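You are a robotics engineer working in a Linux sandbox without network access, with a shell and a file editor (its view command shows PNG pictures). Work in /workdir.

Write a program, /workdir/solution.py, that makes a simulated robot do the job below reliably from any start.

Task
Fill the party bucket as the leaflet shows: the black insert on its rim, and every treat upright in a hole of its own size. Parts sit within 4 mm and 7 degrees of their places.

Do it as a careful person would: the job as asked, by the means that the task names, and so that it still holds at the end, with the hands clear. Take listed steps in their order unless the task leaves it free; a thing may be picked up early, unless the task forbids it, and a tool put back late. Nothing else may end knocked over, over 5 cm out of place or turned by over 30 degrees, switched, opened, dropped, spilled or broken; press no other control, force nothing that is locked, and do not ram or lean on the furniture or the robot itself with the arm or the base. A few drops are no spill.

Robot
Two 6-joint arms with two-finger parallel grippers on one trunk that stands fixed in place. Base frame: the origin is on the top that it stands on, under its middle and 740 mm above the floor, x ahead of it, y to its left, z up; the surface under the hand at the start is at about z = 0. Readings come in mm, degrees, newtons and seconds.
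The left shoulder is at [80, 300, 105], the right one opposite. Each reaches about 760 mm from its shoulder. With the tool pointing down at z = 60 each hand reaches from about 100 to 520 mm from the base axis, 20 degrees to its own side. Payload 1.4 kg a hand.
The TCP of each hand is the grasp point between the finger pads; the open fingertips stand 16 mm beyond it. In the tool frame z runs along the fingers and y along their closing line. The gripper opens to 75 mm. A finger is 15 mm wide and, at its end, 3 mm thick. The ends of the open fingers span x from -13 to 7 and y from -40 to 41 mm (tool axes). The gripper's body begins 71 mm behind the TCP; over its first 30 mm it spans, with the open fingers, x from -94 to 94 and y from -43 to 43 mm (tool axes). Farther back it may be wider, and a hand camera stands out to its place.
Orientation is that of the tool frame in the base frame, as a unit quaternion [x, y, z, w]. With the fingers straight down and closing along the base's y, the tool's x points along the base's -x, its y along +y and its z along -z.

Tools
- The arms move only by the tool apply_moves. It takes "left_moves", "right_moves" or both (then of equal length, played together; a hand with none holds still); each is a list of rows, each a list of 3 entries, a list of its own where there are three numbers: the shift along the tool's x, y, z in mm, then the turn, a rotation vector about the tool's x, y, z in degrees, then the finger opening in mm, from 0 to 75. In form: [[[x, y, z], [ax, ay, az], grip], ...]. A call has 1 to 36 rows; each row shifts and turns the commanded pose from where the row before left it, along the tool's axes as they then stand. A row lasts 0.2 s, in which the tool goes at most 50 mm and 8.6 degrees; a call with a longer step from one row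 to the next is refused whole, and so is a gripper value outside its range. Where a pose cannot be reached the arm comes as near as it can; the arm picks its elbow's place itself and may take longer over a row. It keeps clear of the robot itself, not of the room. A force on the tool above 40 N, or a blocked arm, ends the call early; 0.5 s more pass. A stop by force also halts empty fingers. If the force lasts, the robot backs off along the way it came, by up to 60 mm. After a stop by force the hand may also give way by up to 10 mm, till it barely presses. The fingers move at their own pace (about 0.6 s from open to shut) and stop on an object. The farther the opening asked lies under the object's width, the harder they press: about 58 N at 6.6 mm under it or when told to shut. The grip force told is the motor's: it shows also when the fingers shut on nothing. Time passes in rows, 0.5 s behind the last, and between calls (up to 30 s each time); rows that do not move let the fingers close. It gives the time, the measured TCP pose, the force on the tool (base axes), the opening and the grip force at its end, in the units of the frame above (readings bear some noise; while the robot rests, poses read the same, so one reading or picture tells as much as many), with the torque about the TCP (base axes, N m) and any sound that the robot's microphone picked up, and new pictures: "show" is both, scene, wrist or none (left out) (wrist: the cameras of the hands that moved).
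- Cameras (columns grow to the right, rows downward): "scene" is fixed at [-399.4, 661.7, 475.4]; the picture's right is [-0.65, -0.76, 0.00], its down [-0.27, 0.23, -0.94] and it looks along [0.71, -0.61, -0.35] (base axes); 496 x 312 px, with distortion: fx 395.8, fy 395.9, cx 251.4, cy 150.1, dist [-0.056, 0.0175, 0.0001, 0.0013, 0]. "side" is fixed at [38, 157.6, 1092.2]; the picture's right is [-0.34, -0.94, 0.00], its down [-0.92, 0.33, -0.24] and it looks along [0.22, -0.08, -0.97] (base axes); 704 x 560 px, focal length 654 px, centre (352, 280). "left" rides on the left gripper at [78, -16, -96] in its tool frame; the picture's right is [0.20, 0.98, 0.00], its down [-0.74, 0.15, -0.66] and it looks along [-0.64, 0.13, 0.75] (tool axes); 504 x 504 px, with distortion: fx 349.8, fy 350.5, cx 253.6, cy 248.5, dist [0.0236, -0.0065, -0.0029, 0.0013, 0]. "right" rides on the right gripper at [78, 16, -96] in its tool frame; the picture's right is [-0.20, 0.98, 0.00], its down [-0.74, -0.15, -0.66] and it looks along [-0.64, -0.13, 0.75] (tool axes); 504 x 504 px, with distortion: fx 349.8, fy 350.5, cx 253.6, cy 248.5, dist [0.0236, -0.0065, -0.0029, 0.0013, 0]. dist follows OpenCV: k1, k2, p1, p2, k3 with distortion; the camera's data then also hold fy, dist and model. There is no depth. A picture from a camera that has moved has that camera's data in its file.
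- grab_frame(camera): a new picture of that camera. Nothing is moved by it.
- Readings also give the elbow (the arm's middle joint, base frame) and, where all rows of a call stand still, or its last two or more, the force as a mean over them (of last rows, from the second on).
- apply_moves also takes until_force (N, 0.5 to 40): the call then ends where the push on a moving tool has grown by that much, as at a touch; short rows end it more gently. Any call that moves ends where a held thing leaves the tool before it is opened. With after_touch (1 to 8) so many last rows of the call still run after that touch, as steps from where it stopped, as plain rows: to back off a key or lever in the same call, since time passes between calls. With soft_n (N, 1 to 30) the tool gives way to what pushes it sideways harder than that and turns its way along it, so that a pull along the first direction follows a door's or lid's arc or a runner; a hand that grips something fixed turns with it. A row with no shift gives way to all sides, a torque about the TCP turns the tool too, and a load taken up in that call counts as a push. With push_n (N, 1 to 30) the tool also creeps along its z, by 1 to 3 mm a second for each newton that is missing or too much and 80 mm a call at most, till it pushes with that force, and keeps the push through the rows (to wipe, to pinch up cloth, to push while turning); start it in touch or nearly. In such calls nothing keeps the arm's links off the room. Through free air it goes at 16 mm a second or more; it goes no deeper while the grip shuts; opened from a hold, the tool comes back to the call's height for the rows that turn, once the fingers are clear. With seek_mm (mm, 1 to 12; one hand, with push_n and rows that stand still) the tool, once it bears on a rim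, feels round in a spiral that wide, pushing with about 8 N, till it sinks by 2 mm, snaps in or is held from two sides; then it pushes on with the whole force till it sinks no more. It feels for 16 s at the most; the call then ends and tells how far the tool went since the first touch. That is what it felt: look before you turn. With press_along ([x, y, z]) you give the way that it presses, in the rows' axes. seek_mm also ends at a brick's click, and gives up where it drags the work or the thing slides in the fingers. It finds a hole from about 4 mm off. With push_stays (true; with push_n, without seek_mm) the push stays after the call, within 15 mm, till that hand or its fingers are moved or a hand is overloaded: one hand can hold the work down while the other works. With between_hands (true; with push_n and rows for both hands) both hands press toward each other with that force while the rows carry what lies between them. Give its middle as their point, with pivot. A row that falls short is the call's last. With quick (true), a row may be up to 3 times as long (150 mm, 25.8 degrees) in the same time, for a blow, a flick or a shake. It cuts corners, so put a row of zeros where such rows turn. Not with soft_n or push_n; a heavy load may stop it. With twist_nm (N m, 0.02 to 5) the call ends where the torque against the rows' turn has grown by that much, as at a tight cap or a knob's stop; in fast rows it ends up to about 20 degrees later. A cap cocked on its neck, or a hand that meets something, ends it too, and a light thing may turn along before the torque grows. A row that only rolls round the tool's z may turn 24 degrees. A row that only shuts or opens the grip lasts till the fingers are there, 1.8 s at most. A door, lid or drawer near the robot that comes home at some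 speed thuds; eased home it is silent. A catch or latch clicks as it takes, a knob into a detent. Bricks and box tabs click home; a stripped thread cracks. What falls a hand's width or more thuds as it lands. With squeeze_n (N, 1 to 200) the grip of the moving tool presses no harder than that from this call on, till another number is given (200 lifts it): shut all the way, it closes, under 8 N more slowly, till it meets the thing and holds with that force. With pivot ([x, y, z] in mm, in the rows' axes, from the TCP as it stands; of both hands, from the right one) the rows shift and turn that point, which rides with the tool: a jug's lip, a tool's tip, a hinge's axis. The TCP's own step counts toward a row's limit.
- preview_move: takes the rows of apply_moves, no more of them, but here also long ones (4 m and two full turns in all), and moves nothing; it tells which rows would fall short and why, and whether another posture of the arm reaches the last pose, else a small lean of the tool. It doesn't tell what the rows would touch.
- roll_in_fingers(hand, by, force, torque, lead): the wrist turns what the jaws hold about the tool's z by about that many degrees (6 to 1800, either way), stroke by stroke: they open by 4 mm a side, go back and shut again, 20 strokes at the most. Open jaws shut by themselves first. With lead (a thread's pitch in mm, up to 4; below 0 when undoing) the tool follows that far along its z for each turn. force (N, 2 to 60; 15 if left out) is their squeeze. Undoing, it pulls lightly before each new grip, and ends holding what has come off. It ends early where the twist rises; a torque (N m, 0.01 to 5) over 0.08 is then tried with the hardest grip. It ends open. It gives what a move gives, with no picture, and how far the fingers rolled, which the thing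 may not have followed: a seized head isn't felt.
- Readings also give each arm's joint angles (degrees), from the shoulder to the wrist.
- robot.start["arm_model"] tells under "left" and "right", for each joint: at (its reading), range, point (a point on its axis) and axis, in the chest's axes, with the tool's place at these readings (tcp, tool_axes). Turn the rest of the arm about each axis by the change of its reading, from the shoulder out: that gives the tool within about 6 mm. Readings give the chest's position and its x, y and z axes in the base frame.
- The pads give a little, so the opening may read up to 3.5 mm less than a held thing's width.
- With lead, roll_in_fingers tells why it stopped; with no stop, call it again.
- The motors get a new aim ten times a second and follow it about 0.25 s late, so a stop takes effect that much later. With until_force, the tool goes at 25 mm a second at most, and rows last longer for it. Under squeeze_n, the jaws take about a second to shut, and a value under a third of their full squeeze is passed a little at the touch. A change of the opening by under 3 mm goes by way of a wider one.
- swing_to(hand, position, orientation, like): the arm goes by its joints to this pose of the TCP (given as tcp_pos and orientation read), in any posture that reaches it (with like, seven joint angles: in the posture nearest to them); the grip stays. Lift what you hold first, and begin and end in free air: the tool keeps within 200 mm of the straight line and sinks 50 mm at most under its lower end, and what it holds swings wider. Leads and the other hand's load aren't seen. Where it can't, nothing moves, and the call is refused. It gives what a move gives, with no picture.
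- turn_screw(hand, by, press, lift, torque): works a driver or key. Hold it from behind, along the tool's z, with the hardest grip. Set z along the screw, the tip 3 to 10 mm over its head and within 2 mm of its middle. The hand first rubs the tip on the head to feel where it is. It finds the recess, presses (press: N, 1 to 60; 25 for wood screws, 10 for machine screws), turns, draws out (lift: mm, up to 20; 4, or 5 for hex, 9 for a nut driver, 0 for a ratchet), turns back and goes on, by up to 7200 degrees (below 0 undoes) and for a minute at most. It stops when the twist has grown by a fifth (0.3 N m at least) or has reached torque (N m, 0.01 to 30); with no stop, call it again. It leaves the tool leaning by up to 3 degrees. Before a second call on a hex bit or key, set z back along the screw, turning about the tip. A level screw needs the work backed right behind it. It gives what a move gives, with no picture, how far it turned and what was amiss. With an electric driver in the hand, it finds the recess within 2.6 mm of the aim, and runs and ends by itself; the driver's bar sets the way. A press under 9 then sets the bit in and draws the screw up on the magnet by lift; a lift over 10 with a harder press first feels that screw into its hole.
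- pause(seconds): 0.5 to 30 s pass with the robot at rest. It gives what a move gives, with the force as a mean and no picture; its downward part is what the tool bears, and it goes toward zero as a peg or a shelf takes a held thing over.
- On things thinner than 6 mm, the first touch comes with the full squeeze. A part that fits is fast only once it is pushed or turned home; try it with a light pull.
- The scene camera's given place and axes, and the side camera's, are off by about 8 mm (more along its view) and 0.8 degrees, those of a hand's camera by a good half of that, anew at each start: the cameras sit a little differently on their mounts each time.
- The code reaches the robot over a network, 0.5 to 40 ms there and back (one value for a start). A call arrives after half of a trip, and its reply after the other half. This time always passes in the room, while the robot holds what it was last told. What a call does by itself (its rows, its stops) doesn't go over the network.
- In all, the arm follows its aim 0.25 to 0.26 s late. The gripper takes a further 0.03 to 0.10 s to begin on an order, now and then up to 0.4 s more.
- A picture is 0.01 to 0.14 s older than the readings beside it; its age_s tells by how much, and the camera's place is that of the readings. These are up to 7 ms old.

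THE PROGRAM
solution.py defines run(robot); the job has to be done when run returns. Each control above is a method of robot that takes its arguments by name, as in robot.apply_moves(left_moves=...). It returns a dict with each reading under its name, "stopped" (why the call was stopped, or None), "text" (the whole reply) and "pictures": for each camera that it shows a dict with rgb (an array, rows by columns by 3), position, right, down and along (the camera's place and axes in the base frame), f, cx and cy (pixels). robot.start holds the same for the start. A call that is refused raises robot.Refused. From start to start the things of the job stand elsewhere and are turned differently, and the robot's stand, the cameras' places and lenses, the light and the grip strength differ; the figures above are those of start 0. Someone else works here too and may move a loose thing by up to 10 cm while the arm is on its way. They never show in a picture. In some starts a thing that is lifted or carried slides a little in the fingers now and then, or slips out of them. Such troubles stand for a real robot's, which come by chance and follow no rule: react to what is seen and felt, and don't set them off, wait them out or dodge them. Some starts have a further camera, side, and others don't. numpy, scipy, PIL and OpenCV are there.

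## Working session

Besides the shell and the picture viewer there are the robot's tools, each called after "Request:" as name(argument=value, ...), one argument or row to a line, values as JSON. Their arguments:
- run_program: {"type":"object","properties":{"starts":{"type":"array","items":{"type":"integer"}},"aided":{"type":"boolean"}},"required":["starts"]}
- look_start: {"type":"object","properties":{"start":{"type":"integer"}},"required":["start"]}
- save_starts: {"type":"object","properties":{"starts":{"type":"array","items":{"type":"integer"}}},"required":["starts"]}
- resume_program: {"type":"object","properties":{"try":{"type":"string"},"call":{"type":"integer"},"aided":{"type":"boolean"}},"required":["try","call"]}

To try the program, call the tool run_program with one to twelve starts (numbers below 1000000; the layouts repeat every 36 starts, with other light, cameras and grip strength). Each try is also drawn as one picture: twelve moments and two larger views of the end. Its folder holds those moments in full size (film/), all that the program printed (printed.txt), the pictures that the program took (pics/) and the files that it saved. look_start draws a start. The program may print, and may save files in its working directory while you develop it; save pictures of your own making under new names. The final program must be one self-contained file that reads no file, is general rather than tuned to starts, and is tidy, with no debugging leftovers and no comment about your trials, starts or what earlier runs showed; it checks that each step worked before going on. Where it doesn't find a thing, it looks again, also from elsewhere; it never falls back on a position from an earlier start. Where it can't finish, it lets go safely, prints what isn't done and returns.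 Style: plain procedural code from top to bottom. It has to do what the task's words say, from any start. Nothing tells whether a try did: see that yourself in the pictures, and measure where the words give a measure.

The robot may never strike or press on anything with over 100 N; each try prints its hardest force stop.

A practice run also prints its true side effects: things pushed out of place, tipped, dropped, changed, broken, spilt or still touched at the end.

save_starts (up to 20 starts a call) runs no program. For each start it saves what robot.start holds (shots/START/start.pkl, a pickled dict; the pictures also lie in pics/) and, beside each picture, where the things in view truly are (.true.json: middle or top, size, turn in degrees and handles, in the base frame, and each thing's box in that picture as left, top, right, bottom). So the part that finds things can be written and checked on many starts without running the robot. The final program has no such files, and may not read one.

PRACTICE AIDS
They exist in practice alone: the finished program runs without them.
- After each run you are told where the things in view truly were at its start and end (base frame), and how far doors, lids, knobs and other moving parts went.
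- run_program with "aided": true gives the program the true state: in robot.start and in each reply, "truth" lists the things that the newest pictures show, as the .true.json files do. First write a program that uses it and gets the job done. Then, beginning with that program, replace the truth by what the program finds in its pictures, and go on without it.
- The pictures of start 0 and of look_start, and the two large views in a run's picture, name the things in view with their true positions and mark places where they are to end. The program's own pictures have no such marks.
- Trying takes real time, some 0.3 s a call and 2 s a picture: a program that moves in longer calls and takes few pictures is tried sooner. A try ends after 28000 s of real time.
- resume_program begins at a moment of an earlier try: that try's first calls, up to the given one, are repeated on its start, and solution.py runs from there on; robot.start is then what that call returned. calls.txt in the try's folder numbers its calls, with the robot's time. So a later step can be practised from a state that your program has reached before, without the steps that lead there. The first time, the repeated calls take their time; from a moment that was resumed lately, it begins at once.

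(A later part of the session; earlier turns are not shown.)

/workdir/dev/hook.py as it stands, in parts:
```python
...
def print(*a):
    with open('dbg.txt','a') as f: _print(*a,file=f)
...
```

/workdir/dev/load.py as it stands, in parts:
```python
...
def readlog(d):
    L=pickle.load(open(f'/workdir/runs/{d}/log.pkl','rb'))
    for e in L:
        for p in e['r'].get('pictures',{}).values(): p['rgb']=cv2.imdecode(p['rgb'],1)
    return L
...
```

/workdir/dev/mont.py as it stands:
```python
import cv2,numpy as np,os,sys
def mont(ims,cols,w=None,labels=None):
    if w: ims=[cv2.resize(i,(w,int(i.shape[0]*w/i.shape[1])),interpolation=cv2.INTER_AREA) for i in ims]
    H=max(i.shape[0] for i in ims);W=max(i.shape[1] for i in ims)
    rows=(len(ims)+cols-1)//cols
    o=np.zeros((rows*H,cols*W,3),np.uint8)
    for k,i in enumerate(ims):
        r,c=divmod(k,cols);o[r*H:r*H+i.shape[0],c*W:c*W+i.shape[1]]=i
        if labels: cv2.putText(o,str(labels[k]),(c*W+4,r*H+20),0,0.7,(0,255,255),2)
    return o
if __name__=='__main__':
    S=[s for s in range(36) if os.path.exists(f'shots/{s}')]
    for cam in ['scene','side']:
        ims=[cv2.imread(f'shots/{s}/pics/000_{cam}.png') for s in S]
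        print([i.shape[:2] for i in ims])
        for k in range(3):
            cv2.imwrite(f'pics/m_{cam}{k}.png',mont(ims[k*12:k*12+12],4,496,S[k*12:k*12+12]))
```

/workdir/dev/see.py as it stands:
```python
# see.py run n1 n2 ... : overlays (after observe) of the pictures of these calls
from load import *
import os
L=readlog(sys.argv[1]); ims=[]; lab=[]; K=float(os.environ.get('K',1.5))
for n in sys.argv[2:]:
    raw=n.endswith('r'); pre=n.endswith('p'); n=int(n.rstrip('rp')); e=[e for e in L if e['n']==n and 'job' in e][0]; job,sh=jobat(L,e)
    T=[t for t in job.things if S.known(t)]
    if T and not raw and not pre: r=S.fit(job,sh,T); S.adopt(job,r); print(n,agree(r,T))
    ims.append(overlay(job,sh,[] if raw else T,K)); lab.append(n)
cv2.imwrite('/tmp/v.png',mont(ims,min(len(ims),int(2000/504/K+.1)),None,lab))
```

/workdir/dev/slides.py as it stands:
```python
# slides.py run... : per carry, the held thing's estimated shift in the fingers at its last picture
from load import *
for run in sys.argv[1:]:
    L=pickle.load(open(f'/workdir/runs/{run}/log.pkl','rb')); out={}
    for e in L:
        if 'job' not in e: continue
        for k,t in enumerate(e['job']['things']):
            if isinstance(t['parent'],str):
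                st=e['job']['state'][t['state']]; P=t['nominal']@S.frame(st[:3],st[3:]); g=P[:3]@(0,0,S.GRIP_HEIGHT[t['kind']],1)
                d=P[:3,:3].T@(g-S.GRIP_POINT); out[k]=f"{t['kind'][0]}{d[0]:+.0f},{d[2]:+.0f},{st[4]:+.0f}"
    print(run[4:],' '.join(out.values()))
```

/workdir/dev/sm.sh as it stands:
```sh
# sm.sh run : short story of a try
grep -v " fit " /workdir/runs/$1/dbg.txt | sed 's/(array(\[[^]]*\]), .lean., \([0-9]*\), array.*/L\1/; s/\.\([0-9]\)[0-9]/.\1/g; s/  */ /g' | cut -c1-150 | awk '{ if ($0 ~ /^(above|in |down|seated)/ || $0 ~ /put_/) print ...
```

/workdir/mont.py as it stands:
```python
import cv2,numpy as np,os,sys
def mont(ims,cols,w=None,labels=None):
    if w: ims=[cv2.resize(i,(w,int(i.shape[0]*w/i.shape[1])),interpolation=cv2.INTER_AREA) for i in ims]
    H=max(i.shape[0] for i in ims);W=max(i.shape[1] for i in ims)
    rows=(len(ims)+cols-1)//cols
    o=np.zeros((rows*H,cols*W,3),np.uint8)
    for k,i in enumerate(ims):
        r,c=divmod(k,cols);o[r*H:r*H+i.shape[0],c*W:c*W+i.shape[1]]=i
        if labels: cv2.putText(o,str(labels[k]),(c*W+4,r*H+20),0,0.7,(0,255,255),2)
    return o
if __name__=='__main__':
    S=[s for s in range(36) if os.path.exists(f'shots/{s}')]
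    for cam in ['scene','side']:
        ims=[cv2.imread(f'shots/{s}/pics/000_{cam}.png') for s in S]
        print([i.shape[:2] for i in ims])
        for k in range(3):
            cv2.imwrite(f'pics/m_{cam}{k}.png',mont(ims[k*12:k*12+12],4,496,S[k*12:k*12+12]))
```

Request:
run_program(
  starts=[39,48,47,49,50,52,54,55,56,58,59,60],
  aided=true,
)

```text
start 39: the program ran to its end; ended at 753 s after 462 calls; force stops 0; side effects: none; picture: runs/020_start39/film.png
truly, at the start (base frame, mm): party bucket middle [302.0, 117.0, 72.0], turned 180.0 degrees; treat insert middle [300.0, 377.0, 25.0], turned -67.0 degrees; sweet tube middle [173.0, -26.0, 45.0], turned 69.0 degrees; sweet tube middle [185.0, -82.0, 45.0], turned 106.0 degrees; sweet tube middle [196.0, -139.0, 45.0], turned 143.0 degrees; sweet tube middle [207.0, -196.0, 45.0], turned -180.0 degrees; bubble tube middle [111.0, -38.0, 43.0], turned -79.0 degrees; bubble tube middle [122.0, -95.0, 43.0], turned -42.0 degrees; bubble tube middle [133.0, -152.0, 43.0], turned -5.0 degrees; bubble tube middle [145.0, -209.0, 43.0], turned 32.0 degrees; pumpkin lollipop middle [236.0, -15.0, 54.0], turned -143.0 degrees; pumpkin lollipop middle [249.0, -71.0, 54.0], turned -106.0 degrees; pumpkin lollipop middle [261.0, -127.0, 54.0], turned -69.0 degrees; pumpkin lollipop middle [272.0, -183.0, 54.0], turned -32.0 degrees; leaflet middle [567.0, 267.0, 133.0], turned -95.0 degrees; ball of twine middle [237.0, -339.0, 36.0], turned -67.0 degrees
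truly, at the end (base frame, mm): party bucket middle [299.0, 115.0, 72.0], turned -179.0 degrees; treat insert middle [298.0, 115.0, 144.0], turned -114.0 degrees; sweet tube middle [243.0, 140.0, 163.0], turned 101.0 degrees; sweet tube middle [353.0, 90.0, 163.0], turned 153.0 degrees; sweet tube middle [273.0, 60.0, 163.0], turned 160.0 degrees; sweet tube middle [323.0, 169.0, 163.0], turned -164.0 degrees; bubble tube middle [240.0, 93.0, 161.0], turned 162.0 degrees; bubble tube middle [320.0, 57.0, 161.0], turned -33.0 degrees; bubble tube middle [356.0, 136.0, 161.0], turned 95.0 degrees; bubble tube middle [277.0, 172.0, 161.0], turned 57.0 degrees; pumpkin lollipop middle [309.0, 86.0, 173.0], turned -141.0 degrees; pumpkin lollipop middle [325.0, 123.0, 173.0], turned -98.0 degrees; pumpkin lollipop middle [289.0, 140.0, 173.0], turned -38.0 degrees; pumpkin lollipop middle [269.0, 106.0, 173.0], turned -31.0 degrees; ball of twine middle [237.0, -339.0, 36.0], turned -67.0 degrees; leaflet middle [567.0, 267.0, 133.0], turned -95.0 degrees

start 48: the program ran to its end; ended at 765 s after 473 calls; force stops 0; side effects: none; picture: runs/020_start48/film.png
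truly, at the start (base frame, mm): party bucket middle [288.0, -74.0, 72.0], turned 176.0 degrees; treat insert middle [198.0, 139.0, 25.0], turned -86.0 degrees; sweet tube middle [298.0, -221.0, 45.0], turned 56.0 degrees; sweet tube middle [296.0, -279.0, 45.0], turned 93.0 degrees; sweet tube middle [295.0, -337.0, 45.0], turned 130.0 degrees; sweet tube middle [293.0, -395.0, 45.0], turned 167.0 degrees; bubble tube middle [234.0, -219.0, 43.0], turned -92.0 degrees; bubble tube middle [232.0, -277.0, 43.0], turned -55.0 degrees; bubble tube middle [231.0, -335.0, 43.0], turned -18.0 degrees; bubble tube middle [229.0, -393.0, 43.0], turned 19.0 degrees; pumpkin lollipop middle [362.0, -224.0, 54.0], turned -156.0 degrees; pumpkin lollipop middle [361.0, -282.0, 54.0], turned -119.0 degrees; pumpkin lollipop middle [360.0, -339.0, 54.0], turned -82.0 degrees; pumpkin lollipop middle [359.0, -396.0, 54.0], turned -45.0 degrees; long leg middle [369.0, 406.0, 37.0], turned -90.0 degrees; treat block middle [296.0, -308.0, 13.0], turned -92.0 degrees
truly, at the end (base frame, mm): party bucket middle [290.0, -76.0, 72.0], turned 175.0 degrees; treat insert middle [290.0, -76.0, 144.0], turned -110.0 degrees; sweet tube middle [310.0, -20.0, 163.0], turned 53.0 degrees; sweet tube middle [270.0, -133.0, 163.0], turned 121.0 degrees; sweet tube middle [233.0, -56.0, 163.0], turned -173.0 degrees; sweet tube middle [346.0, -97.0, 163.0], turned -14.0 degrees; bubble tube middle [264.0, -20.0, 161.0], turned -117.0 degrees; bubble tube middle [346.0, -50.0, 161.0], turned 18.0 degrees; bubble tube middle [234.0, -103.0, 161.0], turned 77.0 degrees; bubble tube middle [316.0, -132.0, 161.0], turned -171.0 degrees; pumpkin lollipop middle [277.0, -51.0, 173.0], turned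 -121.0 degrees; pumpkin lollipop middle [263.0, -87.0, 173.0], turned -77.0 degrees; pumpkin lollipop middle [300.0, -102.0, 173.0], turned -62.0 degrees; pumpkin lollipop middle [315.0, -66.0, 173.0], turned 41.0 degrees; long leg middle [323.0, 406.0, 37.0], turned -90.0 degrees; short leg middle [277.0, 414.0, 35.0], turned -90.0 degrees

start 47: the program ran to its end; ended at 816 s after 490 calls; force stops 0; side effects: none; picture: runs/020_start47/film.png
truly, at the start (base frame, mm): party bucket middle [305.0, 136.0, 72.0], turned -157.0 degrees; treat insert middle [304.0, 385.0, 25.0], turned -77.0 degrees; sweet tube middle [353.0, -27.0, 45.0], turned 52.0 degrees; sweet tube middle [348.0, -84.0, 45.0], turned 89.0 degrees; sweet tube middle [342.0, -142.0, 45.0], turned 126.0 degrees; sweet tube middle [336.0, -200.0, 45.0], turned 163.0 degrees; bubble tube middle [289.0, -20.0, 43.0], turned -96.0 degrees; bubble tube middle [284.0, -78.0, 43.0], turned -59.0 degrees; bubble tube middle [278.0, -136.0, 43.0], turned -22.0 degrees; bubble tube middle [273.0, -194.0, 43.0], turned 15.0 degrees; pumpkin lollipop middle [416.0, -34.0, 54.0], turned -160.0 degrees; pumpkin lollipop middle [412.0, -92.0, 54.0], turned -123.0 degrees; pumpkin lollipop middle [407.0, -149.0, 54.0], turned -86.0 degrees; pumpkin lollipop middle [402.0, -206.0, 54.0], turned -49.0 degrees; ball of twine middle [335.0, -286.0, 36.0], turned -93.0 degrees; leaflet middle [594.0, 329.0, 133.0], turned -99.0 degrees
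truly, at the end (base frame, mm): party bucket middle [302.0, 136.0, 72.0], turned -156.0 degrees; treat insert middle [301.0, 136.0, 144.0], turned -134.0 degrees; sweet tube middle [343.0, 95.0, 163.0], turned 51.0 degrees; sweet tube middle [257.0, 178.0, 163.0], turned 111.0 degrees; sweet tube middle [342.0, 178.0, 163.0], turned 118.0 degrees; sweet tube middle [258.0, 93.0, 163.0], turned -160.0 degrees; bubble tube middle [301.0, 74.0, 161.0], turned -59.0 degrees; bubble tube middle [363.0, 137.0, 161.0], turned -8.0 degrees; bubble tube middle [239.0, 135.0, 161.0], turned 21.0 degrees; bubble tube middle [300.0, 198.0, 161.0], turned 13.0 degrees; pumpkin lollipop middle [330.0, 138.0, 173.0], turned -161.0 degrees; pumpkin lollipop middle [274.0, 135.0, 173.0], turned -72.0 degrees; pumpkin lollipop middle [302.0, 164.0, 173.0], turned -59.0 degrees; pumpkin lollipop middle [301.0, 107.0, 173.0], turned -4.0 degrees; ball of twine middle [335.0, -286.0, 36.0], turned -93.0 degrees; treat block middle [345.0, -113.0, 13.0], turned -96.0 degrees

start 49: the program ran to its end; ended at 406 s after 201 calls; force stops 0; side effects: party lolly is still touched; picture: runs/020_start49/film.png
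truly, at the start (base frame, mm): party bucket middle [310.0, 120.0, 72.0], turned -180.0 degrees; treat insert middle [247.0, 345.0, 25.0], turned -104.0 degrees; sweet tube middle [394.0, -35.0, 45.0], turned 45.0 degrees; sweet tube middle [381.0, -91.0, 45.0], turned 82.0 degrees; sweet tube middle [368.0, -148.0, 45.0], turned 119.0 degrees; sweet tube middle [355.0, -204.0, 45.0], turned 156.0 degrees; bubble tube middle [332.0, -20.0, 43.0], turned -103.0 degrees; bubble tube middle [319.0, -77.0, 43.0], turned -66.0 degrees; bubble tube middle [305.0, -133.0, 43.0], turned -29.0 degrees; bubble tube middle [292.0, -190.0, 43.0], turned 8.0 degrees; pumpkin lollipop middle [456.0, -51.0, 54.0], turned -167.0 degrees; pumpkin lollipop middle [444.0, -107.0, 54.0], turned -130.0 degrees; pumpkin lollipop middle [432.0, -163.0, 54.0], turned -93.0 degrees; pumpkin lollipop middle [419.0, -219.0, 54.0], turned -56.0 degrees; ball of twine middle [328.0, -353.0, 36.0], turned -108.0 degrees; leaflet middle [554.0, 329.0, 133.0], turned -100.0 degrees
truly, at the end (base frame, mm): party bucket middle [310.0, 119.0, 72.0], turned -179.0 degrees; treat insert middle [310.0, 118.0, 144.0], turned -178.0 degrees; sweet tube middle [394.0, -35.0, 45.0], turned 45.0 degrees; sweet tube middle [381.0, -91.0, 45.0], turned 82.0 degrees; sweet tube middle [368.0, -148.0, 45.0], turned 119.0 degrees; sweet tube middle [355.0, -204.0, 45.0], turned 156.0 degrees; bubble tube middle [332.0, -20.0, 43.0], turned -103.0 degrees; bubble tube middle [319.0, -77.0, 43.0], turned -66.0 degrees; bubble tube middle [305.0, -133.0, 43.0], turned -29.0 degrees; bubble tube middle [292.0, -190.0, 43.0], turned 8.0 degrees; pumpkin lollipop middle [456.0, -51.0, 54.0], turned -167.0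 degrees; pumpkin lollipop middle [296.0, 289.0, 337.0], turned -86.0 degrees; pumpkin lollipop middle [292.0, 96.0, 173.0], turned -50.0 degrees; pumpkin lollipop middle [290.0, 139.0, 173.0], turned -4.0 degrees; ball of twine middle [328.0, -353.0, 36.0], turned -108.0 degrees; leaflet middle [554.0, 329.0, 133.0], turned -100.0 degrees

start 50: the program ran to its end; ended at 840 s after 508 calls; force stops 0; side effects: none; picture: runs/020_start50/film.png
truly, at the start (base frame, mm): party bucket middle [295.0, 125.0, 72.0], turned 180.0 degrees; treat insert middle [250.0, 319.0, 25.0], turned -91.0 degrees; sweet tube middle [259.0, -17.0, 45.0], turned 68.0 degrees; sweet tube middle [270.0, -74.0, 45.0], turned 105.0 degrees; sweet tube middle [280.0, -131.0, 45.0], turned 142.0 degrees; sweet tube middle [290.0, -188.0, 45.0], turned 179.0 degrees; bubble tube middle [196.0, -28.0, 43.0], turned -80.0 degrees; bubble tube middle [207.0, -85.0, 43.0], turned -43.0 degrees; bubble tube middle [217.0, -142.0, 43.0], turned -6.0 degrees; bubble tube middle [227.0, -199.0, 43.0], turned 31.0 degrees; pumpkin lollipop middle [322.0, -7.0, 54.0], turned -144.0 degrees; pumpkin lollipop middle [334.0, -64.0, 54.0], turned -107.0 degrees; pumpkin lollipop middle [345.0, -120.0, 54.0], turned -70.0 degrees; pumpkin lollipop middle [355.0, -176.0, 54.0], turned -33.0 degrees; leaflet middle [545.0, 258.0, 133.0], turned -96.0 degrees; ball of twine middle [264.0, -317.0, 36.0], turned -90.0 degrees
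truly, at the end (base frame, mm): party bucket middle [290.0, 128.0, 72.0], turned -178.0 degrees; treat insert middle [288.0, 128.0, 144.0], turned -145.0 degrees; sweet tube middle [337.0, 163.0, 163.0], turned 78.0 degrees; sweet tube middle [253.0, 177.0, 163.0], turned 129.0 degrees; sweet tube middle [239.0, 94.0, 163.0], turned -171.0 degrees; sweet tube middle [323.0, 79.0, 163.0], turned -163.0 degrees; bubble tube middle [278.0, 67.0, 161.0], turned -106.0 degrees; bubble tube middle [349.0, 117.0, 161.0], turned 12.0 degrees; bubble tube middle [227.0, 139.0, 161.0], turned 56.0 degrees; bubble tube middle [299.0, 189.0, 161.0], turned 33.0 degrees; pumpkin lollipop middle [282.0, 100.0, 173.0], turned -149.0 degrees; pumpkin lollipop middle [319.0, 122.0, 173.0], turned -104.0 degrees; pumpkin lollipop middle [295.0, 155.0, 173.0], turned -51.0 degrees; pumpkin lollipop middle [260.0, 132.0, 173.0], turned -30.0 degrees; ball of twine middle [264.0, -317.0, 36.0], turned -90.0 degrees; leaflet middle [545.0, 258.0, 133.0], turned -96.0 degrees

start 52: the program ran to its end; ended at 700 s after 446 calls; force stops 0; side effects: none; picture: runs/020_start52/film.png
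truly, at the start (base frame, mm): party bucket middle [308.0, 140.0, 72.0], turned -171.0 degrees; treat insert middle [323.0, 403.0, 25.0], turned -63.0 degrees; sweet tube middle [255.0, -32.0, 45.0], turned 49.0 degrees; sweet tube middle [246.0, -89.0, 45.0], turned 86.0 degrees; sweet tube middle [238.0, -146.0, 45.0], turned 123.0 degrees; sweet tube middle [229.0, -204.0, 45.0], turned 160.0 degrees; bubble tube middle [192.0, -22.0, 43.0], turned -99.0 degrees; bubble tube middle [183.0, -79.0, 43.0], turned -62.0 degrees; bubble tube middle [174.0, -137.0, 43.0], turned -25.0 degrees; bubble tube middle [165.0, -194.0, 43.0], turned 12.0 degrees; pumpkin lollipop middle [318.0, -43.0, 54.0], turned -163.0 degrees; pumpkin lollipop middle [310.0, -101.0, 54.0], turned -126.0 degrees; pumpkin lollipop middle [302.0, -157.0, 54.0], turned -89.0 degrees; pumpkin lollipop middle [294.0, -213.0, 54.0], turned -52.0 degrees; ball of twine middle [299.0, -323.0, 36.0], turned -79.0 degrees; leaflet middle [573.0, 189.0, 133.0], turned -95.0 degrees
truly, at the end (base frame, mm): party bucket middle [309.0, 140.0, 72.0], turned -170.0 degrees; treat insert middle [309.0, 140.0, 144.0], turned -116.0 degrees; sweet tube middle [363.0, 114.0, 163.0], turned 77.0 degrees; sweet tube middle [282.0, 86.0, 163.0], turned 91.0 degrees; sweet tube middle [255.0, 166.0, 163.0], turned 159.0 degrees; sweet tube middle [335.0, 194.0, 163.0], turned 166.0 degrees; bubble tube middle [329.0, 81.0, 161.0], turned -101.0 degrees; bubble tube middle [368.0, 160.0, 161.0], turned 32.0 degrees; bubble tube middle [288.0, 199.0, 161.0], turned -13.0 degrees; bubble tube middle [251.0, 120.0, 161.0], turned 86.0 degrees; pumpkin lollipop middle [339.0, 150.0, 173.0], turned -143.0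 degrees; pumpkin lollipop middle [301.0, 169.0, 173.0], turned -90.0 degrees; pumpkin lollipop middle [319.0, 115.0, 173.0], turned -68.0 degrees; pumpkin lollipop middle [283.0, 130.0, 173.0], turned -39.0 degrees; ball of twine middle [299.0, -323.0, 36.0], turned -79.0 degrees; treat block middle [242.0, -118.0, 13.0], turned -99.0 degrees

start 54: the program ran to its end; ended at 848 s after 489 calls; force stops 0; side effects: none; picture: runs/020_start54/film.png
truly, at the start (base frame, mm): party bucket middle [293.0, -175.0, 72.0], turned 153.0 degrees; treat insert middle [192.0, 54.0, 25.0], turned -79.0 degrees; sweet tube middle [406.0, -331.0, 45.0], turned 42.0 degrees; sweet tube middle [390.0, -387.0, 45.0], turned 79.0 degrees; sweet tube middle [375.0, -443.0, 45.0], turned 116.0 degrees; sweet tube middle [359.0, -499.0, 45.0], turned 153.0 degrees; bubble tube middle [344.0, -314.0, 43.0], turned -106.0 degrees; bubble tube middle [329.0, -370.0, 43.0], turned -69.0 degrees; bubble tube middle [313.0, -426.0, 43.0], turned -32.0 degrees; bubble tube middle [298.0, -482.0, 43.0], turned 5.0 degrees; pumpkin lollipop middle [467.0, -350.0, 54.0], turned -170.0 degrees; pumpkin lollipop middle [453.0, -406.0, 54.0], turned -133.0 degrees; pumpkin lollipop middle [438.0, -461.0, 54.0], turned -96.0 degrees; pumpkin lollipop middle [423.0, -516.0, 54.0], turned -59.0 degrees; long leg middle [369.0, 306.0, 37.0], turned -90.0 degrees; long leg middle [323.0, 306.0, 37.0], turned -90.0 degrees
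truly, at the end (base frame, mm): party bucket middle [293.0, -175.0, 72.0], turned 153.0 degrees; treat insert middle [292.0, -176.0, 144.0], turned -121.0 degrees; sweet tube middle [344.0, -207.0, 163.0], turned 72.0 degrees; sweet tube middle [323.0, -124.0, 163.0], turned 101.0 degrees; sweet tube middle [261.0, -227.0, 163.0], turned 147.0 degrees; sweet tube middle [240.0, -145.0, 163.0], turned -155.0 degrees; bubble tube middle [353.0, -160.0, 161.0], turned -106.0 degrees; bubble tube middle [277.0, -116.0, 161.0], turned -54.0 degrees; bubble tube middle [307.0, -236.0, 161.0], turned 12.0 degrees; bubble tube middle [232.0, -191.0, 161.0], turned 58.0 degrees; pumpkin lollipop middle [299.0, -202.0, 173.0], turned -148.0 degrees; pumpkin lollipop middle [319.0, -167.0, 173.0], turned -126.0 degrees; pumpkin lollipop middle [283.0, -149.0, 173.0], turned -44.0 degrees; pumpkin lollipop middle [263.0, -183.0, 173.0], turned 1.0 degrees; short leg middle [277.0, 314.0, 35.0], turned -90.0 degrees; long leg middle [323.0, 306.0, 37.0], turned -90.0 degrees

start 55: the program ran to its end; ended at 720 s after 453 calls; force stops 0; side effects: none; picture: runs/020_start55/film.png
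truly, at the start (base frame, mm): party bucket middle [313.0, 183.0, 72.0], turned -151.0 degrees; treat insert middle [288.0, 385.0, 25.0], turned -87.0 degrees; sweet tube middle [280.0, -42.0, 45.0], turned 56.0 degrees; sweet tube middle [278.0, -100.0, 45.0], turned 93.0 degrees; sweet tube middle [276.0, -158.0, 45.0], turned 130.0 degrees; sweet tube middle [274.0, -216.0, 45.0], turned 167.0 degrees; bubble tube middle [216.0, -40.0, 43.0], turned -92.0 degrees; bubble tube middle [214.0, -98.0, 43.0], turned -55.0 degrees; bubble tube middle [212.0, -156.0, 43.0], turned -18.0 degrees; bubble tube middle [210.0, -214.0, 43.0], turned 19.0 degrees; pumpkin lollipop middle [344.0, -46.0, 54.0], turned -156.0 degrees; pumpkin lollipop middle [343.0, -104.0, 54.0], turned -119.0 degrees; pumpkin lollipop middle [342.0, -161.0, 54.0], turned -82.0 degrees; pumpkin lollipop middle [340.0, -218.0, 54.0], turned -45.0 degrees; ball of twine middle [231.0, -308.0, 36.0], turned -74.0 degrees; leaflet middle [589.0, 380.0, 133.0], turned -96.0 degrees
truly, at the end (base frame, mm): party bucket middle [311.0, 183.0, 72.0], turned -148.0 degrees; treat insert middle [310.0, 184.0, 144.0], turned -129.0 degrees; sweet tube middle [356.0, 147.0, 163.0], turned 79.0 degrees; sweet tube middle [348.0, 231.0, 163.0], turned 146.0 degrees; sweet tube middle [263.0, 222.0, 163.0], turned 175.0 degrees; sweet tube middle [273.0, 137.0, 163.0], turned 167.0 degrees; bubble tube middle [372.0, 191.0, 161.0], turned -24.0 degrees; bubble tube middle [316.0, 123.0, 161.0], turned -62.0 degrees; bubble tube middle [304.0, 245.0, 161.0], turned -9.0 degrees; bubble tube middle [248.0, 178.0, 161.0], turned 86.0 degrees; pumpkin lollipop middle [312.0, 153.0, 173.0], turned -149.0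 degrees; pumpkin lollipop middle [307.0, 213.0, 173.0], turned -111.0 degrees; pumpkin lollipop middle [339.0, 187.0, 173.0], turned -37.0 degrees; pumpkin lollipop middle [281.0, 179.0, 173.0], turned -59.0 degrees; ball of twine middle [231.0, -308.0, 36.0], turned -74.0 degrees; treat block middle [277.0, -129.0, 13.0], turned -92.0 degrees

start 56: the program ran to its end; ended at 719 s after 475 calls; force stops 0; side effects: none; picture: runs/020_start56/film.png
truly, at the start (base frame, mm): party bucket middle [260.0, 131.0, 72.0], turned -149.0 degrees; treat insert middle [270.0, 390.0, 25.0], turned -81.0 degrees; sweet tube middle [332.0, -42.0, 45.0], turned 66.0 degrees; sweet tube middle [341.0, -99.0, 45.0], turned 103.0 degrees; sweet tube middle [349.0, -157.0, 45.0], turned 140.0 degrees; sweet tube middle [357.0, -214.0, 45.0], turned 177.0 degrees; bubble tube middle [269.0, -51.0, 43.0], turned -82.0 degrees; bubble tube middle [277.0, -108.0, 43.0], turned -45.0 degrees; bubble tube middle [286.0, -166.0, 43.0], turned -8.0 degrees; bubble tube middle [294.0, -223.0, 43.0], turned 29.0 degrees; pumpkin lollipop middle [396.0, -34.0, 54.0], turned -146.0 degrees; pumpkin lollipop middle [405.0, -92.0, 54.0], turned -109.0 degrees; pumpkin lollipop middle [414.0, -148.0, 54.0], turned -72.0 degrees; pumpkin lollipop middle [422.0, -204.0, 54.0], turned -35.0 degrees; ball of twine middle [260.0, -324.0, 36.0], turned -86.0 degrees; leaflet middle [567.0, 281.0, 133.0], turned -99.0 degrees
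truly, at the end (base frame, mm): party bucket middle [258.0, 132.0, 72.0], turned -145.0 degrees; treat insert middle [258.0, 131.0, 144.0], turned -143.0 degrees; sweet tube middle [294.0, 83.0, 163.0], turned 50.0 degrees; sweet tube middle [306.0, 167.0, 163.0], turned 139.0 degrees; sweet tube middle [221.0, 178.0, 163.0], turned 138.0 degrees; sweet tube middle [210.0, 94.0, 163.0], turned -139.0 degrees; bubble tube middle [320.0, 123.0, 161.0], turned -45.0 degrees; bubble tube middle [196.0, 139.0, 161.0], turned 13.0 degrees; bubble tube middle [266.0, 192.0, 161.0], turned -18.0 degrees; bubble tube middle [250.0, 69.0, 161.0], turned 81.0 degrees; pumpkin lollipop middle [289.0, 127.0, 173.0], turned -154.0 degrees; pumpkin lollipop middle [264.0, 158.0, 173.0], turned -89.0 degrees; pumpkin lollipop middle [230.0, 137.0, 173.0], turned -21.0 degrees; pumpkin lollipop middle [255.0, 104.0, 173.0], turned 23.0 degrees; ball of twine middle [260.0, -324.0, 36.0], turned -86.0 degrees; leaflet middle [567.0, 281.0, 133.0], turned -99.0 degrees

start 58: the simulator could not run this start; take another

start 59: the program ran to its end; ended at 478 s after 305 calls; force stops 0; side effects: party sweets is still touched; picture: runs/020_start59/film.png
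truly, at the start (base frame, mm): party bucket middle [280.0, 125.0, 72.0], turned -171.0 degrees; treat insert middle [231.0, 352.0, 25.0], turned -101.0 degrees; sweet tube middle [241.0, -39.0, 45.0], turned 69.0 degrees; sweet tube middle [252.0, -95.0, 45.0], turned 106.0 degrees; sweet tube middle [263.0, -152.0, 45.0], turned 143.0 degrees; sweet tube middle [275.0, -209.0, 45.0], turned -180.0 degrees; bubble tube middle [178.0, -51.0, 43.0], turned -79.0 degrees; bubble tube middle [189.0, -108.0, 43.0], turned -42.0 degrees; bubble tube middle [200.0, -165.0, 43.0], turned -5.0 degrees; bubble tube middle [212.0, -222.0, 43.0], turned 32.0 degrees; pumpkin lollipop middle [304.0, -28.0, 54.0], turned -143.0 degrees; pumpkin lollipop middle [316.0, -84.0, 54.0], turned -106.0 degrees; pumpkin lollipop middle [328.0, -140.0, 54.0], turned -69.0 degrees; pumpkin lollipop middle [339.0, -196.0, 54.0], turned -32.0 degrees; leaflet middle [525.0, 237.0, 133.0], turned -86.0 degrees; ball of twine middle [240.0, -330.0, 36.0], turned -119.0 degrees
truly, at the end (base frame, mm): party bucket middle [280.0, 125.0, 72.0], turned -170.0 degrees; treat insert middle [280.0, 124.0, 144.0], turned -123.0 degrees; sweet tube middle [223.0, 157.0, 246.0], turned 92.0 degrees; sweet tube middle [312.0, 175.0, 163.0], turned 121.0 degrees; sweet tube middle [229.0, 158.0, 163.0], turned 145.0 degrees; sweet tube middle [275.0, -209.0, 45.0], turned -180.0 degrees; bubble tube middle [178.0, -51.0, 43.0], turned -79.0 degrees; bubble tube middle [189.0, -108.0, 43.0], turned -42.0 degrees; bubble tube middle [200.0, -165.0, 43.0], turned -5.0 degrees; bubble tube middle [212.0, -222.0, 43.0], turned 32.0 degrees; pumpkin lollipop middle [309.0, 128.0, 173.0], turned -150.0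 degrees; pumpkin lollipop middle [285.0, 97.0, 173.0], turned -98.0 degrees; pumpkin lollipop middle [273.0, 153.0, 173.0], turned -46.0 degrees; pumpkin lollipop middle [251.0, 120.0, 173.0], turned 6.0 degrees; ball of twine middle [240.0, -330.0, 36.0], turned -119.0 degrees; leaflet middle [525.0, 237.0, 133.0], turned -86.0 degrees
    try: _run(spy)
         ~~~~^^^^^
  File "solution.py", line 1344, in run
    rise(job, side, 40)
    ~~~~^^^^^^^^^^^^^^^
  File "solution.py", line 933, in rise
    go(job, side, tools[max(np.cumprod(room > min(2, room[0] - 1)).sum() - 1, 0)], step)
    ~~^^^^^^^^^^^^^^^^^^^^^^^^^^^^^^^^^^^^^^^^^^^^^^^^^^^^^^^^^^^^^^^^^^^^^^^^^^^^^^^^^^
  File "solution.py", line 902, in go
    raise Trouble(f"the {side} hand fell short of its goal")
<run_path>.Trouble: the left hand fell short of its goal

start 60: the program ran to its end; ended at 752 s after 475 calls; force stops 0; side effects: none; picture: runs/020_start60/film.png
truly, at the start (base frame, mm): party bucket middle [313.0, 133.0, 72.0], turned 179.0 degrees; treat insert middle [269.0, 354.0, 25.0], turned -78.0 degrees; sweet tube middle [345.0, -18.0, 45.0], turned 64.0 degrees; sweet tube middle [351.0, -76.0, 45.0], turned 101.0 degrees; sweet tube middle [356.0, -134.0, 45.0], turned 138.0 degrees; sweet tube middle [362.0, -192.0, 45.0], turned 175.0 degrees; bubble tube middle [281.0, -25.0, 43.0], turned -84.0 degrees; bubble tube middle [287.0, -83.0, 43.0], turned -47.0 degrees; bubble tube middle [293.0, -140.0, 43.0], turned -10.0 degrees; bubble tube middle [299.0, -198.0, 43.0], turned 27.0 degrees; pumpkin lollipop middle [409.0, -14.0, 54.0], turned -148.0 degrees; pumpkin lollipop middle [415.0, -71.0, 54.0], turned -111.0 degrees; pumpkin lollipop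 middle [422.0, -128.0, 54.0], turned -74.0 degrees; pumpkin lollipop middle [428.0, -185.0, 54.0], turned -37.0 degrees; ball of twine middle [306.0, -342.0, 36.0], turned -65.0 degrees; leaflet middle [555.0, 384.0, 133.0], turned -86.0 degrees
truly, at the end (base frame, mm): party bucket middle [313.0, 133.0, 72.0], turned 180.0 degrees; treat insert middle [312.0, 133.0, 144.0], turned -124.0 degrees; sweet tube middle [362.0, 100.0, 163.0], turned 61.0 degrees; sweet tube middle [345.0, 183.0, 163.0], turned 152.0 degrees; sweet tube middle [261.0, 166.0, 163.0], turned 158.0 degrees; sweet tube middle [279.0, 82.0, 163.0], turned -149.0 degrees; bubble tube middle [324.0, 72.0, 161.0], turned -56.0 degrees; bubble tube middle [372.0, 145.0, 161.0], turned 18.0 degrees; bubble tube middle [300.0, 193.0, 161.0], turned -21.0 degrees; bubble tube middle [251.0, 121.0, 161.0], turned 92.0 degrees; pumpkin lollipop middle [319.0, 104.0, 173.0], turned -165.0 degrees; pumpkin lollipop middle [305.0, 160.0, 173.0], turned -98.0 degrees; pumpkin lollipop middle [342.0, 138.0, 173.0], turned -54.0 degrees; pumpkin lollipop middle [284.0, 127.0, 173.0], turned 5.0 degrees; ball of twine middle [306.0, -342.0, 36.0], turned -65.0 degrees; leaflet middle [555.0, 384.0, 133.0], turned -86.0 degrees
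```

```bash
cd /workdir/dev && export OMP_NUM_THREADS=1 OPENBLAS_NUM_THREADS=1; cat > tb.sh <<'E'
# tb.sh runprefix : troubles of each try
for d in /workdir/runs/$1_*; do echo "== $(basename $d) $(grep -v " fit \|^\[\|^above\|^in \|^down\|^seated" $d/dbg.txt 2>/dev/null | sed 's/  */ /g' | cut -c1-90 | uniq -c | sed 's/^ *1 //; s/^ *//' | head -${2:-8} | tr '\n' '|')"; done
E
sh tb.sh 020; sh sm.sh 020_start49 | tail -14 | cut -c1-200; sh sm.sh 020_start59 | grep -v "^ *\(File\|~\|try\|go\|rise\|raise\)" | sed -n 8,22p | cut -c1-260; python slides.py $(ls ../runs | grep "^020" | grep -v 58)
```

```text
== 020_start39 3 the bucket isn't where it was|REFIT 343 bubble tube [-1.66 -0.07 1.51] [-0.05 -1.52 0.55] 87 0.93|calls 462 t 752.8 real 985 cpu 167|
== 020_start47 REFIT 90 lollipop [ 0.06 5.16 -0.01] [ 2.72 1.27 -0.03] 82 0.77|5 the bucket isn't where it was|calls 490 t 816.5 real 1029 cpu 177|
== 020_start48 2 the bucket isn't where it was|REFIT 381 bubble tube [-2.23 0.25 0.31] [-0.24 0.25 -0.03] 42 0.64|calls 473 t 764.5 real 983 cpu 157|
== 020_start49 REFIT 59 lollipop [2.88 3.23 0.83] [ 2.23 -3.54 0.25] 80 0.81|12 the bucket isn't where it was|calls 201 t 405.9 real 560 cpu 97|
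== 020_start50 the bucket isn't where it was|the lollipop didn't enter its hole|REFIT 177 lollipop [ 2.54 -0.63 -0.12] [-0.2 -0.77 0.14] 84 0.83|2 the bucket isn't where it was|calls 508 t 840.1 real 1053 cpu 186|
== 020_start52 REFIT 161 lollipop [-5.47 -0.78 0.53] [-0.22 2.48 0.37] 53 0.83|REFIT 362 bubble tube [-2.1 -0.13 2.67] [-0.41 -1.97 0.69] 86 0.92|calls 446 t 699.8 real 903 cpu 140|
== 020_start54 7 the bucket isn't where it was|calls 489 t 847.7 real 1083 cpu 197|
== 020_start55 the lollipop didn't enter its hole|calls 453 t 719.8 real 931 cpu 137|
== 020_start56 the lollipop didn't enter its hole|REFIT 278 sweet tube [-1.32 -0.14 1.45] [ 0.12 -1.36 0.55] 112 0.88|REFIT 384 bubble tube [-1.94 -0.17 1.49] [ 0.07 -1.97 0.6 ] 94 0.93|calls 475 t 719.4 real 911 cpu 138|
== 020_start59 4 the bucket isn't where it was|the left hand fell short of its goal|Traceback (most recent call last):|File "solution.py", line 1330, in run|while next_step(job):|~~~~~~~~~^^^^^|File "solution.py", line 1312, in next_step|put_treat(job, holding, *plan_treats(job, held_by(job, holding).kind))|
== 020_start60 REFIT 130 lollipop [0.9 4.33 0.39] [ 2.66 -0.92 -0.4 ] 81 0.68|3 the bucket isn't where it was|REFIT 423 bubble tube [-1.3 0.32 0.85] [ 0.18 -2.18 0.09] 91 0.89|calls 475 t 752.0 real 960 cpu 148|
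the bucket isn't where it was
[163] t=296 search | [165] t=302 put_treat left insert 0 322.5
the bucket isn't where it was
[169] t=317 search | [171] t=324 put_treat left insert 0 315.0
the bucket isn't where it was
[175] t=335 search | [177] t=339 put_treat left insert 3 37.5
the bucket isn't where it was
[181] t=350 search | [183] t=356 put_treat left insert 0 292.5
the bucket isn't where it was
[187] t=368 search | [190] t=375 put_treat left insert 3 45.0
the bucket isn't where it was
[194] t=388 search | [196] t=393 put_treat left insert 0 315.0
the bucket isn't where it was
calls 201 t 405.9 real 560 cpu 97
the bucket isn't where it was
[170] t=253 search | [172] t=258 put_treat left insert 3 300.0 | above [-0.3 -0.2 24.9] | in [-0.4 0.6 12.2] | down [-0.3 -0.1 7.4 ]
[195] t=292 take left sweet tube2 L35 | [212] t=316 put_treat left insert 1 150.0 | above [ 0.3 -0.0 25.5] | in [-1.1 1.9 12.3] | down [-0.0 -0.5 9.1]
[232] t=349 take left sweet tube1 L30 | [245] t=368 put_treat left insert 0 255.0 | above [ 0.2 -0.2 26.2] | in [ 0.6 -0.4 12.7] | down [0.0 0.0 6.6]
[265] t=396 take left sweet tube0 L30 | [279] t=418 put_treat left insert 3 7.5
the bucket isn't where it was
[282] t=422 search | [285] t=428 put_treat left insert 3 7.5
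the bucket isn't where it was
[290] t=438 search | [292] t=443 put_treat left insert 3 7.5
the bucket isn't where it was
[296] t=454 search | [299] t=461 put_treat left insert 2 172.5
the left hand fell short of its goal
Traceback (most recent call last):
start39 i-1,-0,+0 l+3,+1,+0 l+4,+3,-1 l+3,+2,+1 l+1,+1,+0 s-1,-1,-0 s+2,+2,-0 s-0,+1,-1 s+1,+1,-1 b-2,+4,-1 b+2,+1,+1 b+1,+1,-0 b+4,+1,+1
start47 i+0,+0,+0 l-1,-1,+0 l+4,-0,+1 l+5,+2,-1 l+5,-0,+1 s+0,-1,-1 s-1,+1,-0 s-1,+0,-0 s+1,+1,-0 b+2,+2,+1 b-1,+1,-1 b+2,+3,+1 b-0,+1,-0
start48 i+1,+2,-0 l+1,+0,+1 l-2,+2,-1 l-2,-1,-1 l+3,+2,+0 s+2,+1,-1 s+1,+2,-0 s+1,+1,-1 s-0,+1,-1 b-2,+3,+0 b-3,+2,+0 b+2,+1,+0 b-2,+2,-2
start49 i-1,-0,-0 l+2,+1,+14 l+2,-1,-1 l+5,+2,+3
start50 i-0,+0,-1 l+3,+1,+3 l+2,+3,+0 l-2,-1,-1 l+4,+1,-0 s+1,-0,-1 s+1,+2,-1 s+0,-0,-1 s-2,+0,-1 b-0,+2,-1 b-1,-0,-1 b-1,+2,+0 b+1,+1,-1
start52 i-1,+0,+0 l+3,-0,+0 l+3,+2,-0 l+3,+0,+1 l+1,+2,+1 s+2,-1,-1 s+0,+2,-0 s+1,+1,-1 s+3,+1,-0 b+0,+4,-1 b-2,+4,-2 b-1,+2,+0 b+2,+2,-1
start54 i-1,-0,+0 l+4,+1,+0 l+5,+0,+1 l+3,+0,+0 l+1,+2,-0 s+1,+2,-1 s+1,+1,-1 s+3,+3,-1 s+1,+1,-1 b+1,+3,-2 b+5,+0,-1 b+4,+3,-2 b+1,+1,-1
start55 i-0,+1,+1 l+4,+2,+5 l+1,-1,+1 l+1,+1,+0 l+4,+1,+1 s-0,-0,+0 s+1,+1,-0 s+1,-0,-1 s-1,+1,-0 b-0,+1,+0 b+1,+1,-1 b+1,+4,+0 b-1,+1,-0
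start56 i-1,-0,+1 l+0,-1,+0 l+4,+1,+1 l+2,+2,-1 l+5,+3,+1 s-1,+2,-1 s-1,+3,-1 s-1,+1,-1 s+1,-2,-1 b-0,+3,+0 b-6,+4,+6 b+1,+4,-0 b-1,+0,+0
start59 i+0,+1,-1 l+3,-2,+1 l+3,+1,-0 l+3,-1,+1 l+2,+3,+3 s+1,+1,-1 s+2,+3,-1 s+1,+3,-0
start60 i+0,+1,+0 l+2,+3,+0 l+3,+2,+1 l+4,+1,+7 l+1,+1,-0 s+1,-2,-0 s-0,+2,-1 s+1,+0,-1 s-1,+3,-1 b-2,+1,-0 b+1,+2,+1 b-2,+4,-2 b+0,+3,-0
```

```bash
cd /workdir/dev && export OMP_NUM_THREADS=1 OPENBLAS_NUM_THREADS=1 && sed -n '/^\[279\]/,/fell short/p' ../runs/020_start59/dbg.txt | cut -c1-150 | head -40; python - <<'E'
from load import *
L=readlog('020_start59')
for e in L[296:306]:
    s='left' if 'left_moves' in e['kw'] else 'right'; r=e['r']
    print(e['n'],s[0],e['by'][-4:-1],r[s+'_tcp_pos'],r[s+'_joint angles'],r[s+'_wrist_force'],r['stopped'])
E
K=1.3 python see.py 020_start59 281p 289p 295p
```

```text
[279] t=418 put_treat left insert 3 7.5
  [281] l fit swe110:0.84 s=0.7
the bucket isn't where it was
[282] t=422 search
  [285] r fit blo78:1.00 swe9:1.00 s=1.4
  [285] r fit blo78:1.00 s=1.3
  [285] r fit buc99:0.99 ins215:0.81/0.96 s=2.1
[285] t=428 put_treat left insert 3 7.5
  [289] l fit ins18:0.17 swe110:0.82 s=0.7
  [289] l fit swe110:0.82 s=0.4
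the bucket isn't where it was
[290] t=438 search
  [292] r fit blo88:1.00 swe51:0.75 s=0.9
  [292] r fit buc80:0.93 ins187:0.81/0.95 s=2.2
[292] t=443 put_treat left insert 3 7.5
  [295] l fit swe110:0.82 s=0.6
the bucket isn't where it was
[296] t=454 search
  [299] r fit blo53:0.98 swe67:0.94 s=0.9
  [299] r fit buc80:1.00 ins195:0.94/0.99 lol50:0.46 lol33:0.21 swe54:0.00 s=3.1
[299] t=461 put_treat left insert 2 172.5
  [303] l fit ins167:0.97/0.83 lol9:0.11 lol32:0.09 lol49:0.20 blo41:1.00 swe110:0.95 s=3.2
the left hand fell short of its goal
296 l ['run', 'rise', 'go'] [347.7, 87.1, 287.6] [39.0, 13.0, 0.0, 52.6, 85.0, 97.9, 9.3] [-1.8, 0.4, -1.6] None
297 r ['go_to_view', 'travel', 'go'] [289.4, -79.5, 381.6] [54.8, -8.9, 0.0, 65.4, 77.0, 96.2, -75.3] [2.7, 0.0, 2.8] None
298 r ['go_to_view', 'travel', 'go'] [261.9, 8.0, 295.6] [66.6, 1.4, 0.0, 71.9, 76.7, 96.7, -93.1] [1.3, 2.3, 2.2] None
299 r ['g', 'search', 'take_shot'] [262.1, 7.9, 295.2] [66.6, 1.4, 0.0, 71.9, 76.7, 96.7, -93.1] [0.0, 0.0, -0.2] None
300 r ['rest', 'travel', 'go'] [285.0, -293.5, 388.8] [0.5, -32.8, 0.0, 82.8, 65.1, 89.3, 2.9] [0.5, 0.5, 2.0] None
301 l ['put_treat', 'travel', 'go'] [267.9, 135.5, 332.9] [39.7, -10.0, 0.0, 67.4, 83.7, 93.5, 5.4] [0.4, 1.1, -2.1] None
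302 l ['put_treat', 'travel', 'go'] [222.5, 167.1, 287.6] [41.1, -23.3, 0.0, 87.0, 81.5, 91.7, -2.0] [0.3, 0.1, 1.6] None
303 l ['look', 'glance', 'take_shot'] [221.8, 166.5, 287.1] [41.3, -23.3, 0.0, 87.2, 81.4, 91.7, -1.9] [-0.4, 0.9, 0.8] None
304 l ['put_treat', 'travel', 'go'] [244.5, 151.4, 265.4] [39.8, -25.4, 0.0, 96.6, 69.7, 90.5, -3.1] [-2.2, 1.0, 12.3] None
305 l ['run', 'rise', 'go'] [235.7, 159.3, 272.8] [40.1, -17.3, 0.0, 85.5, 82.7, 91.2, -3.0] [-0.4, 1.1, -1.8] None
```

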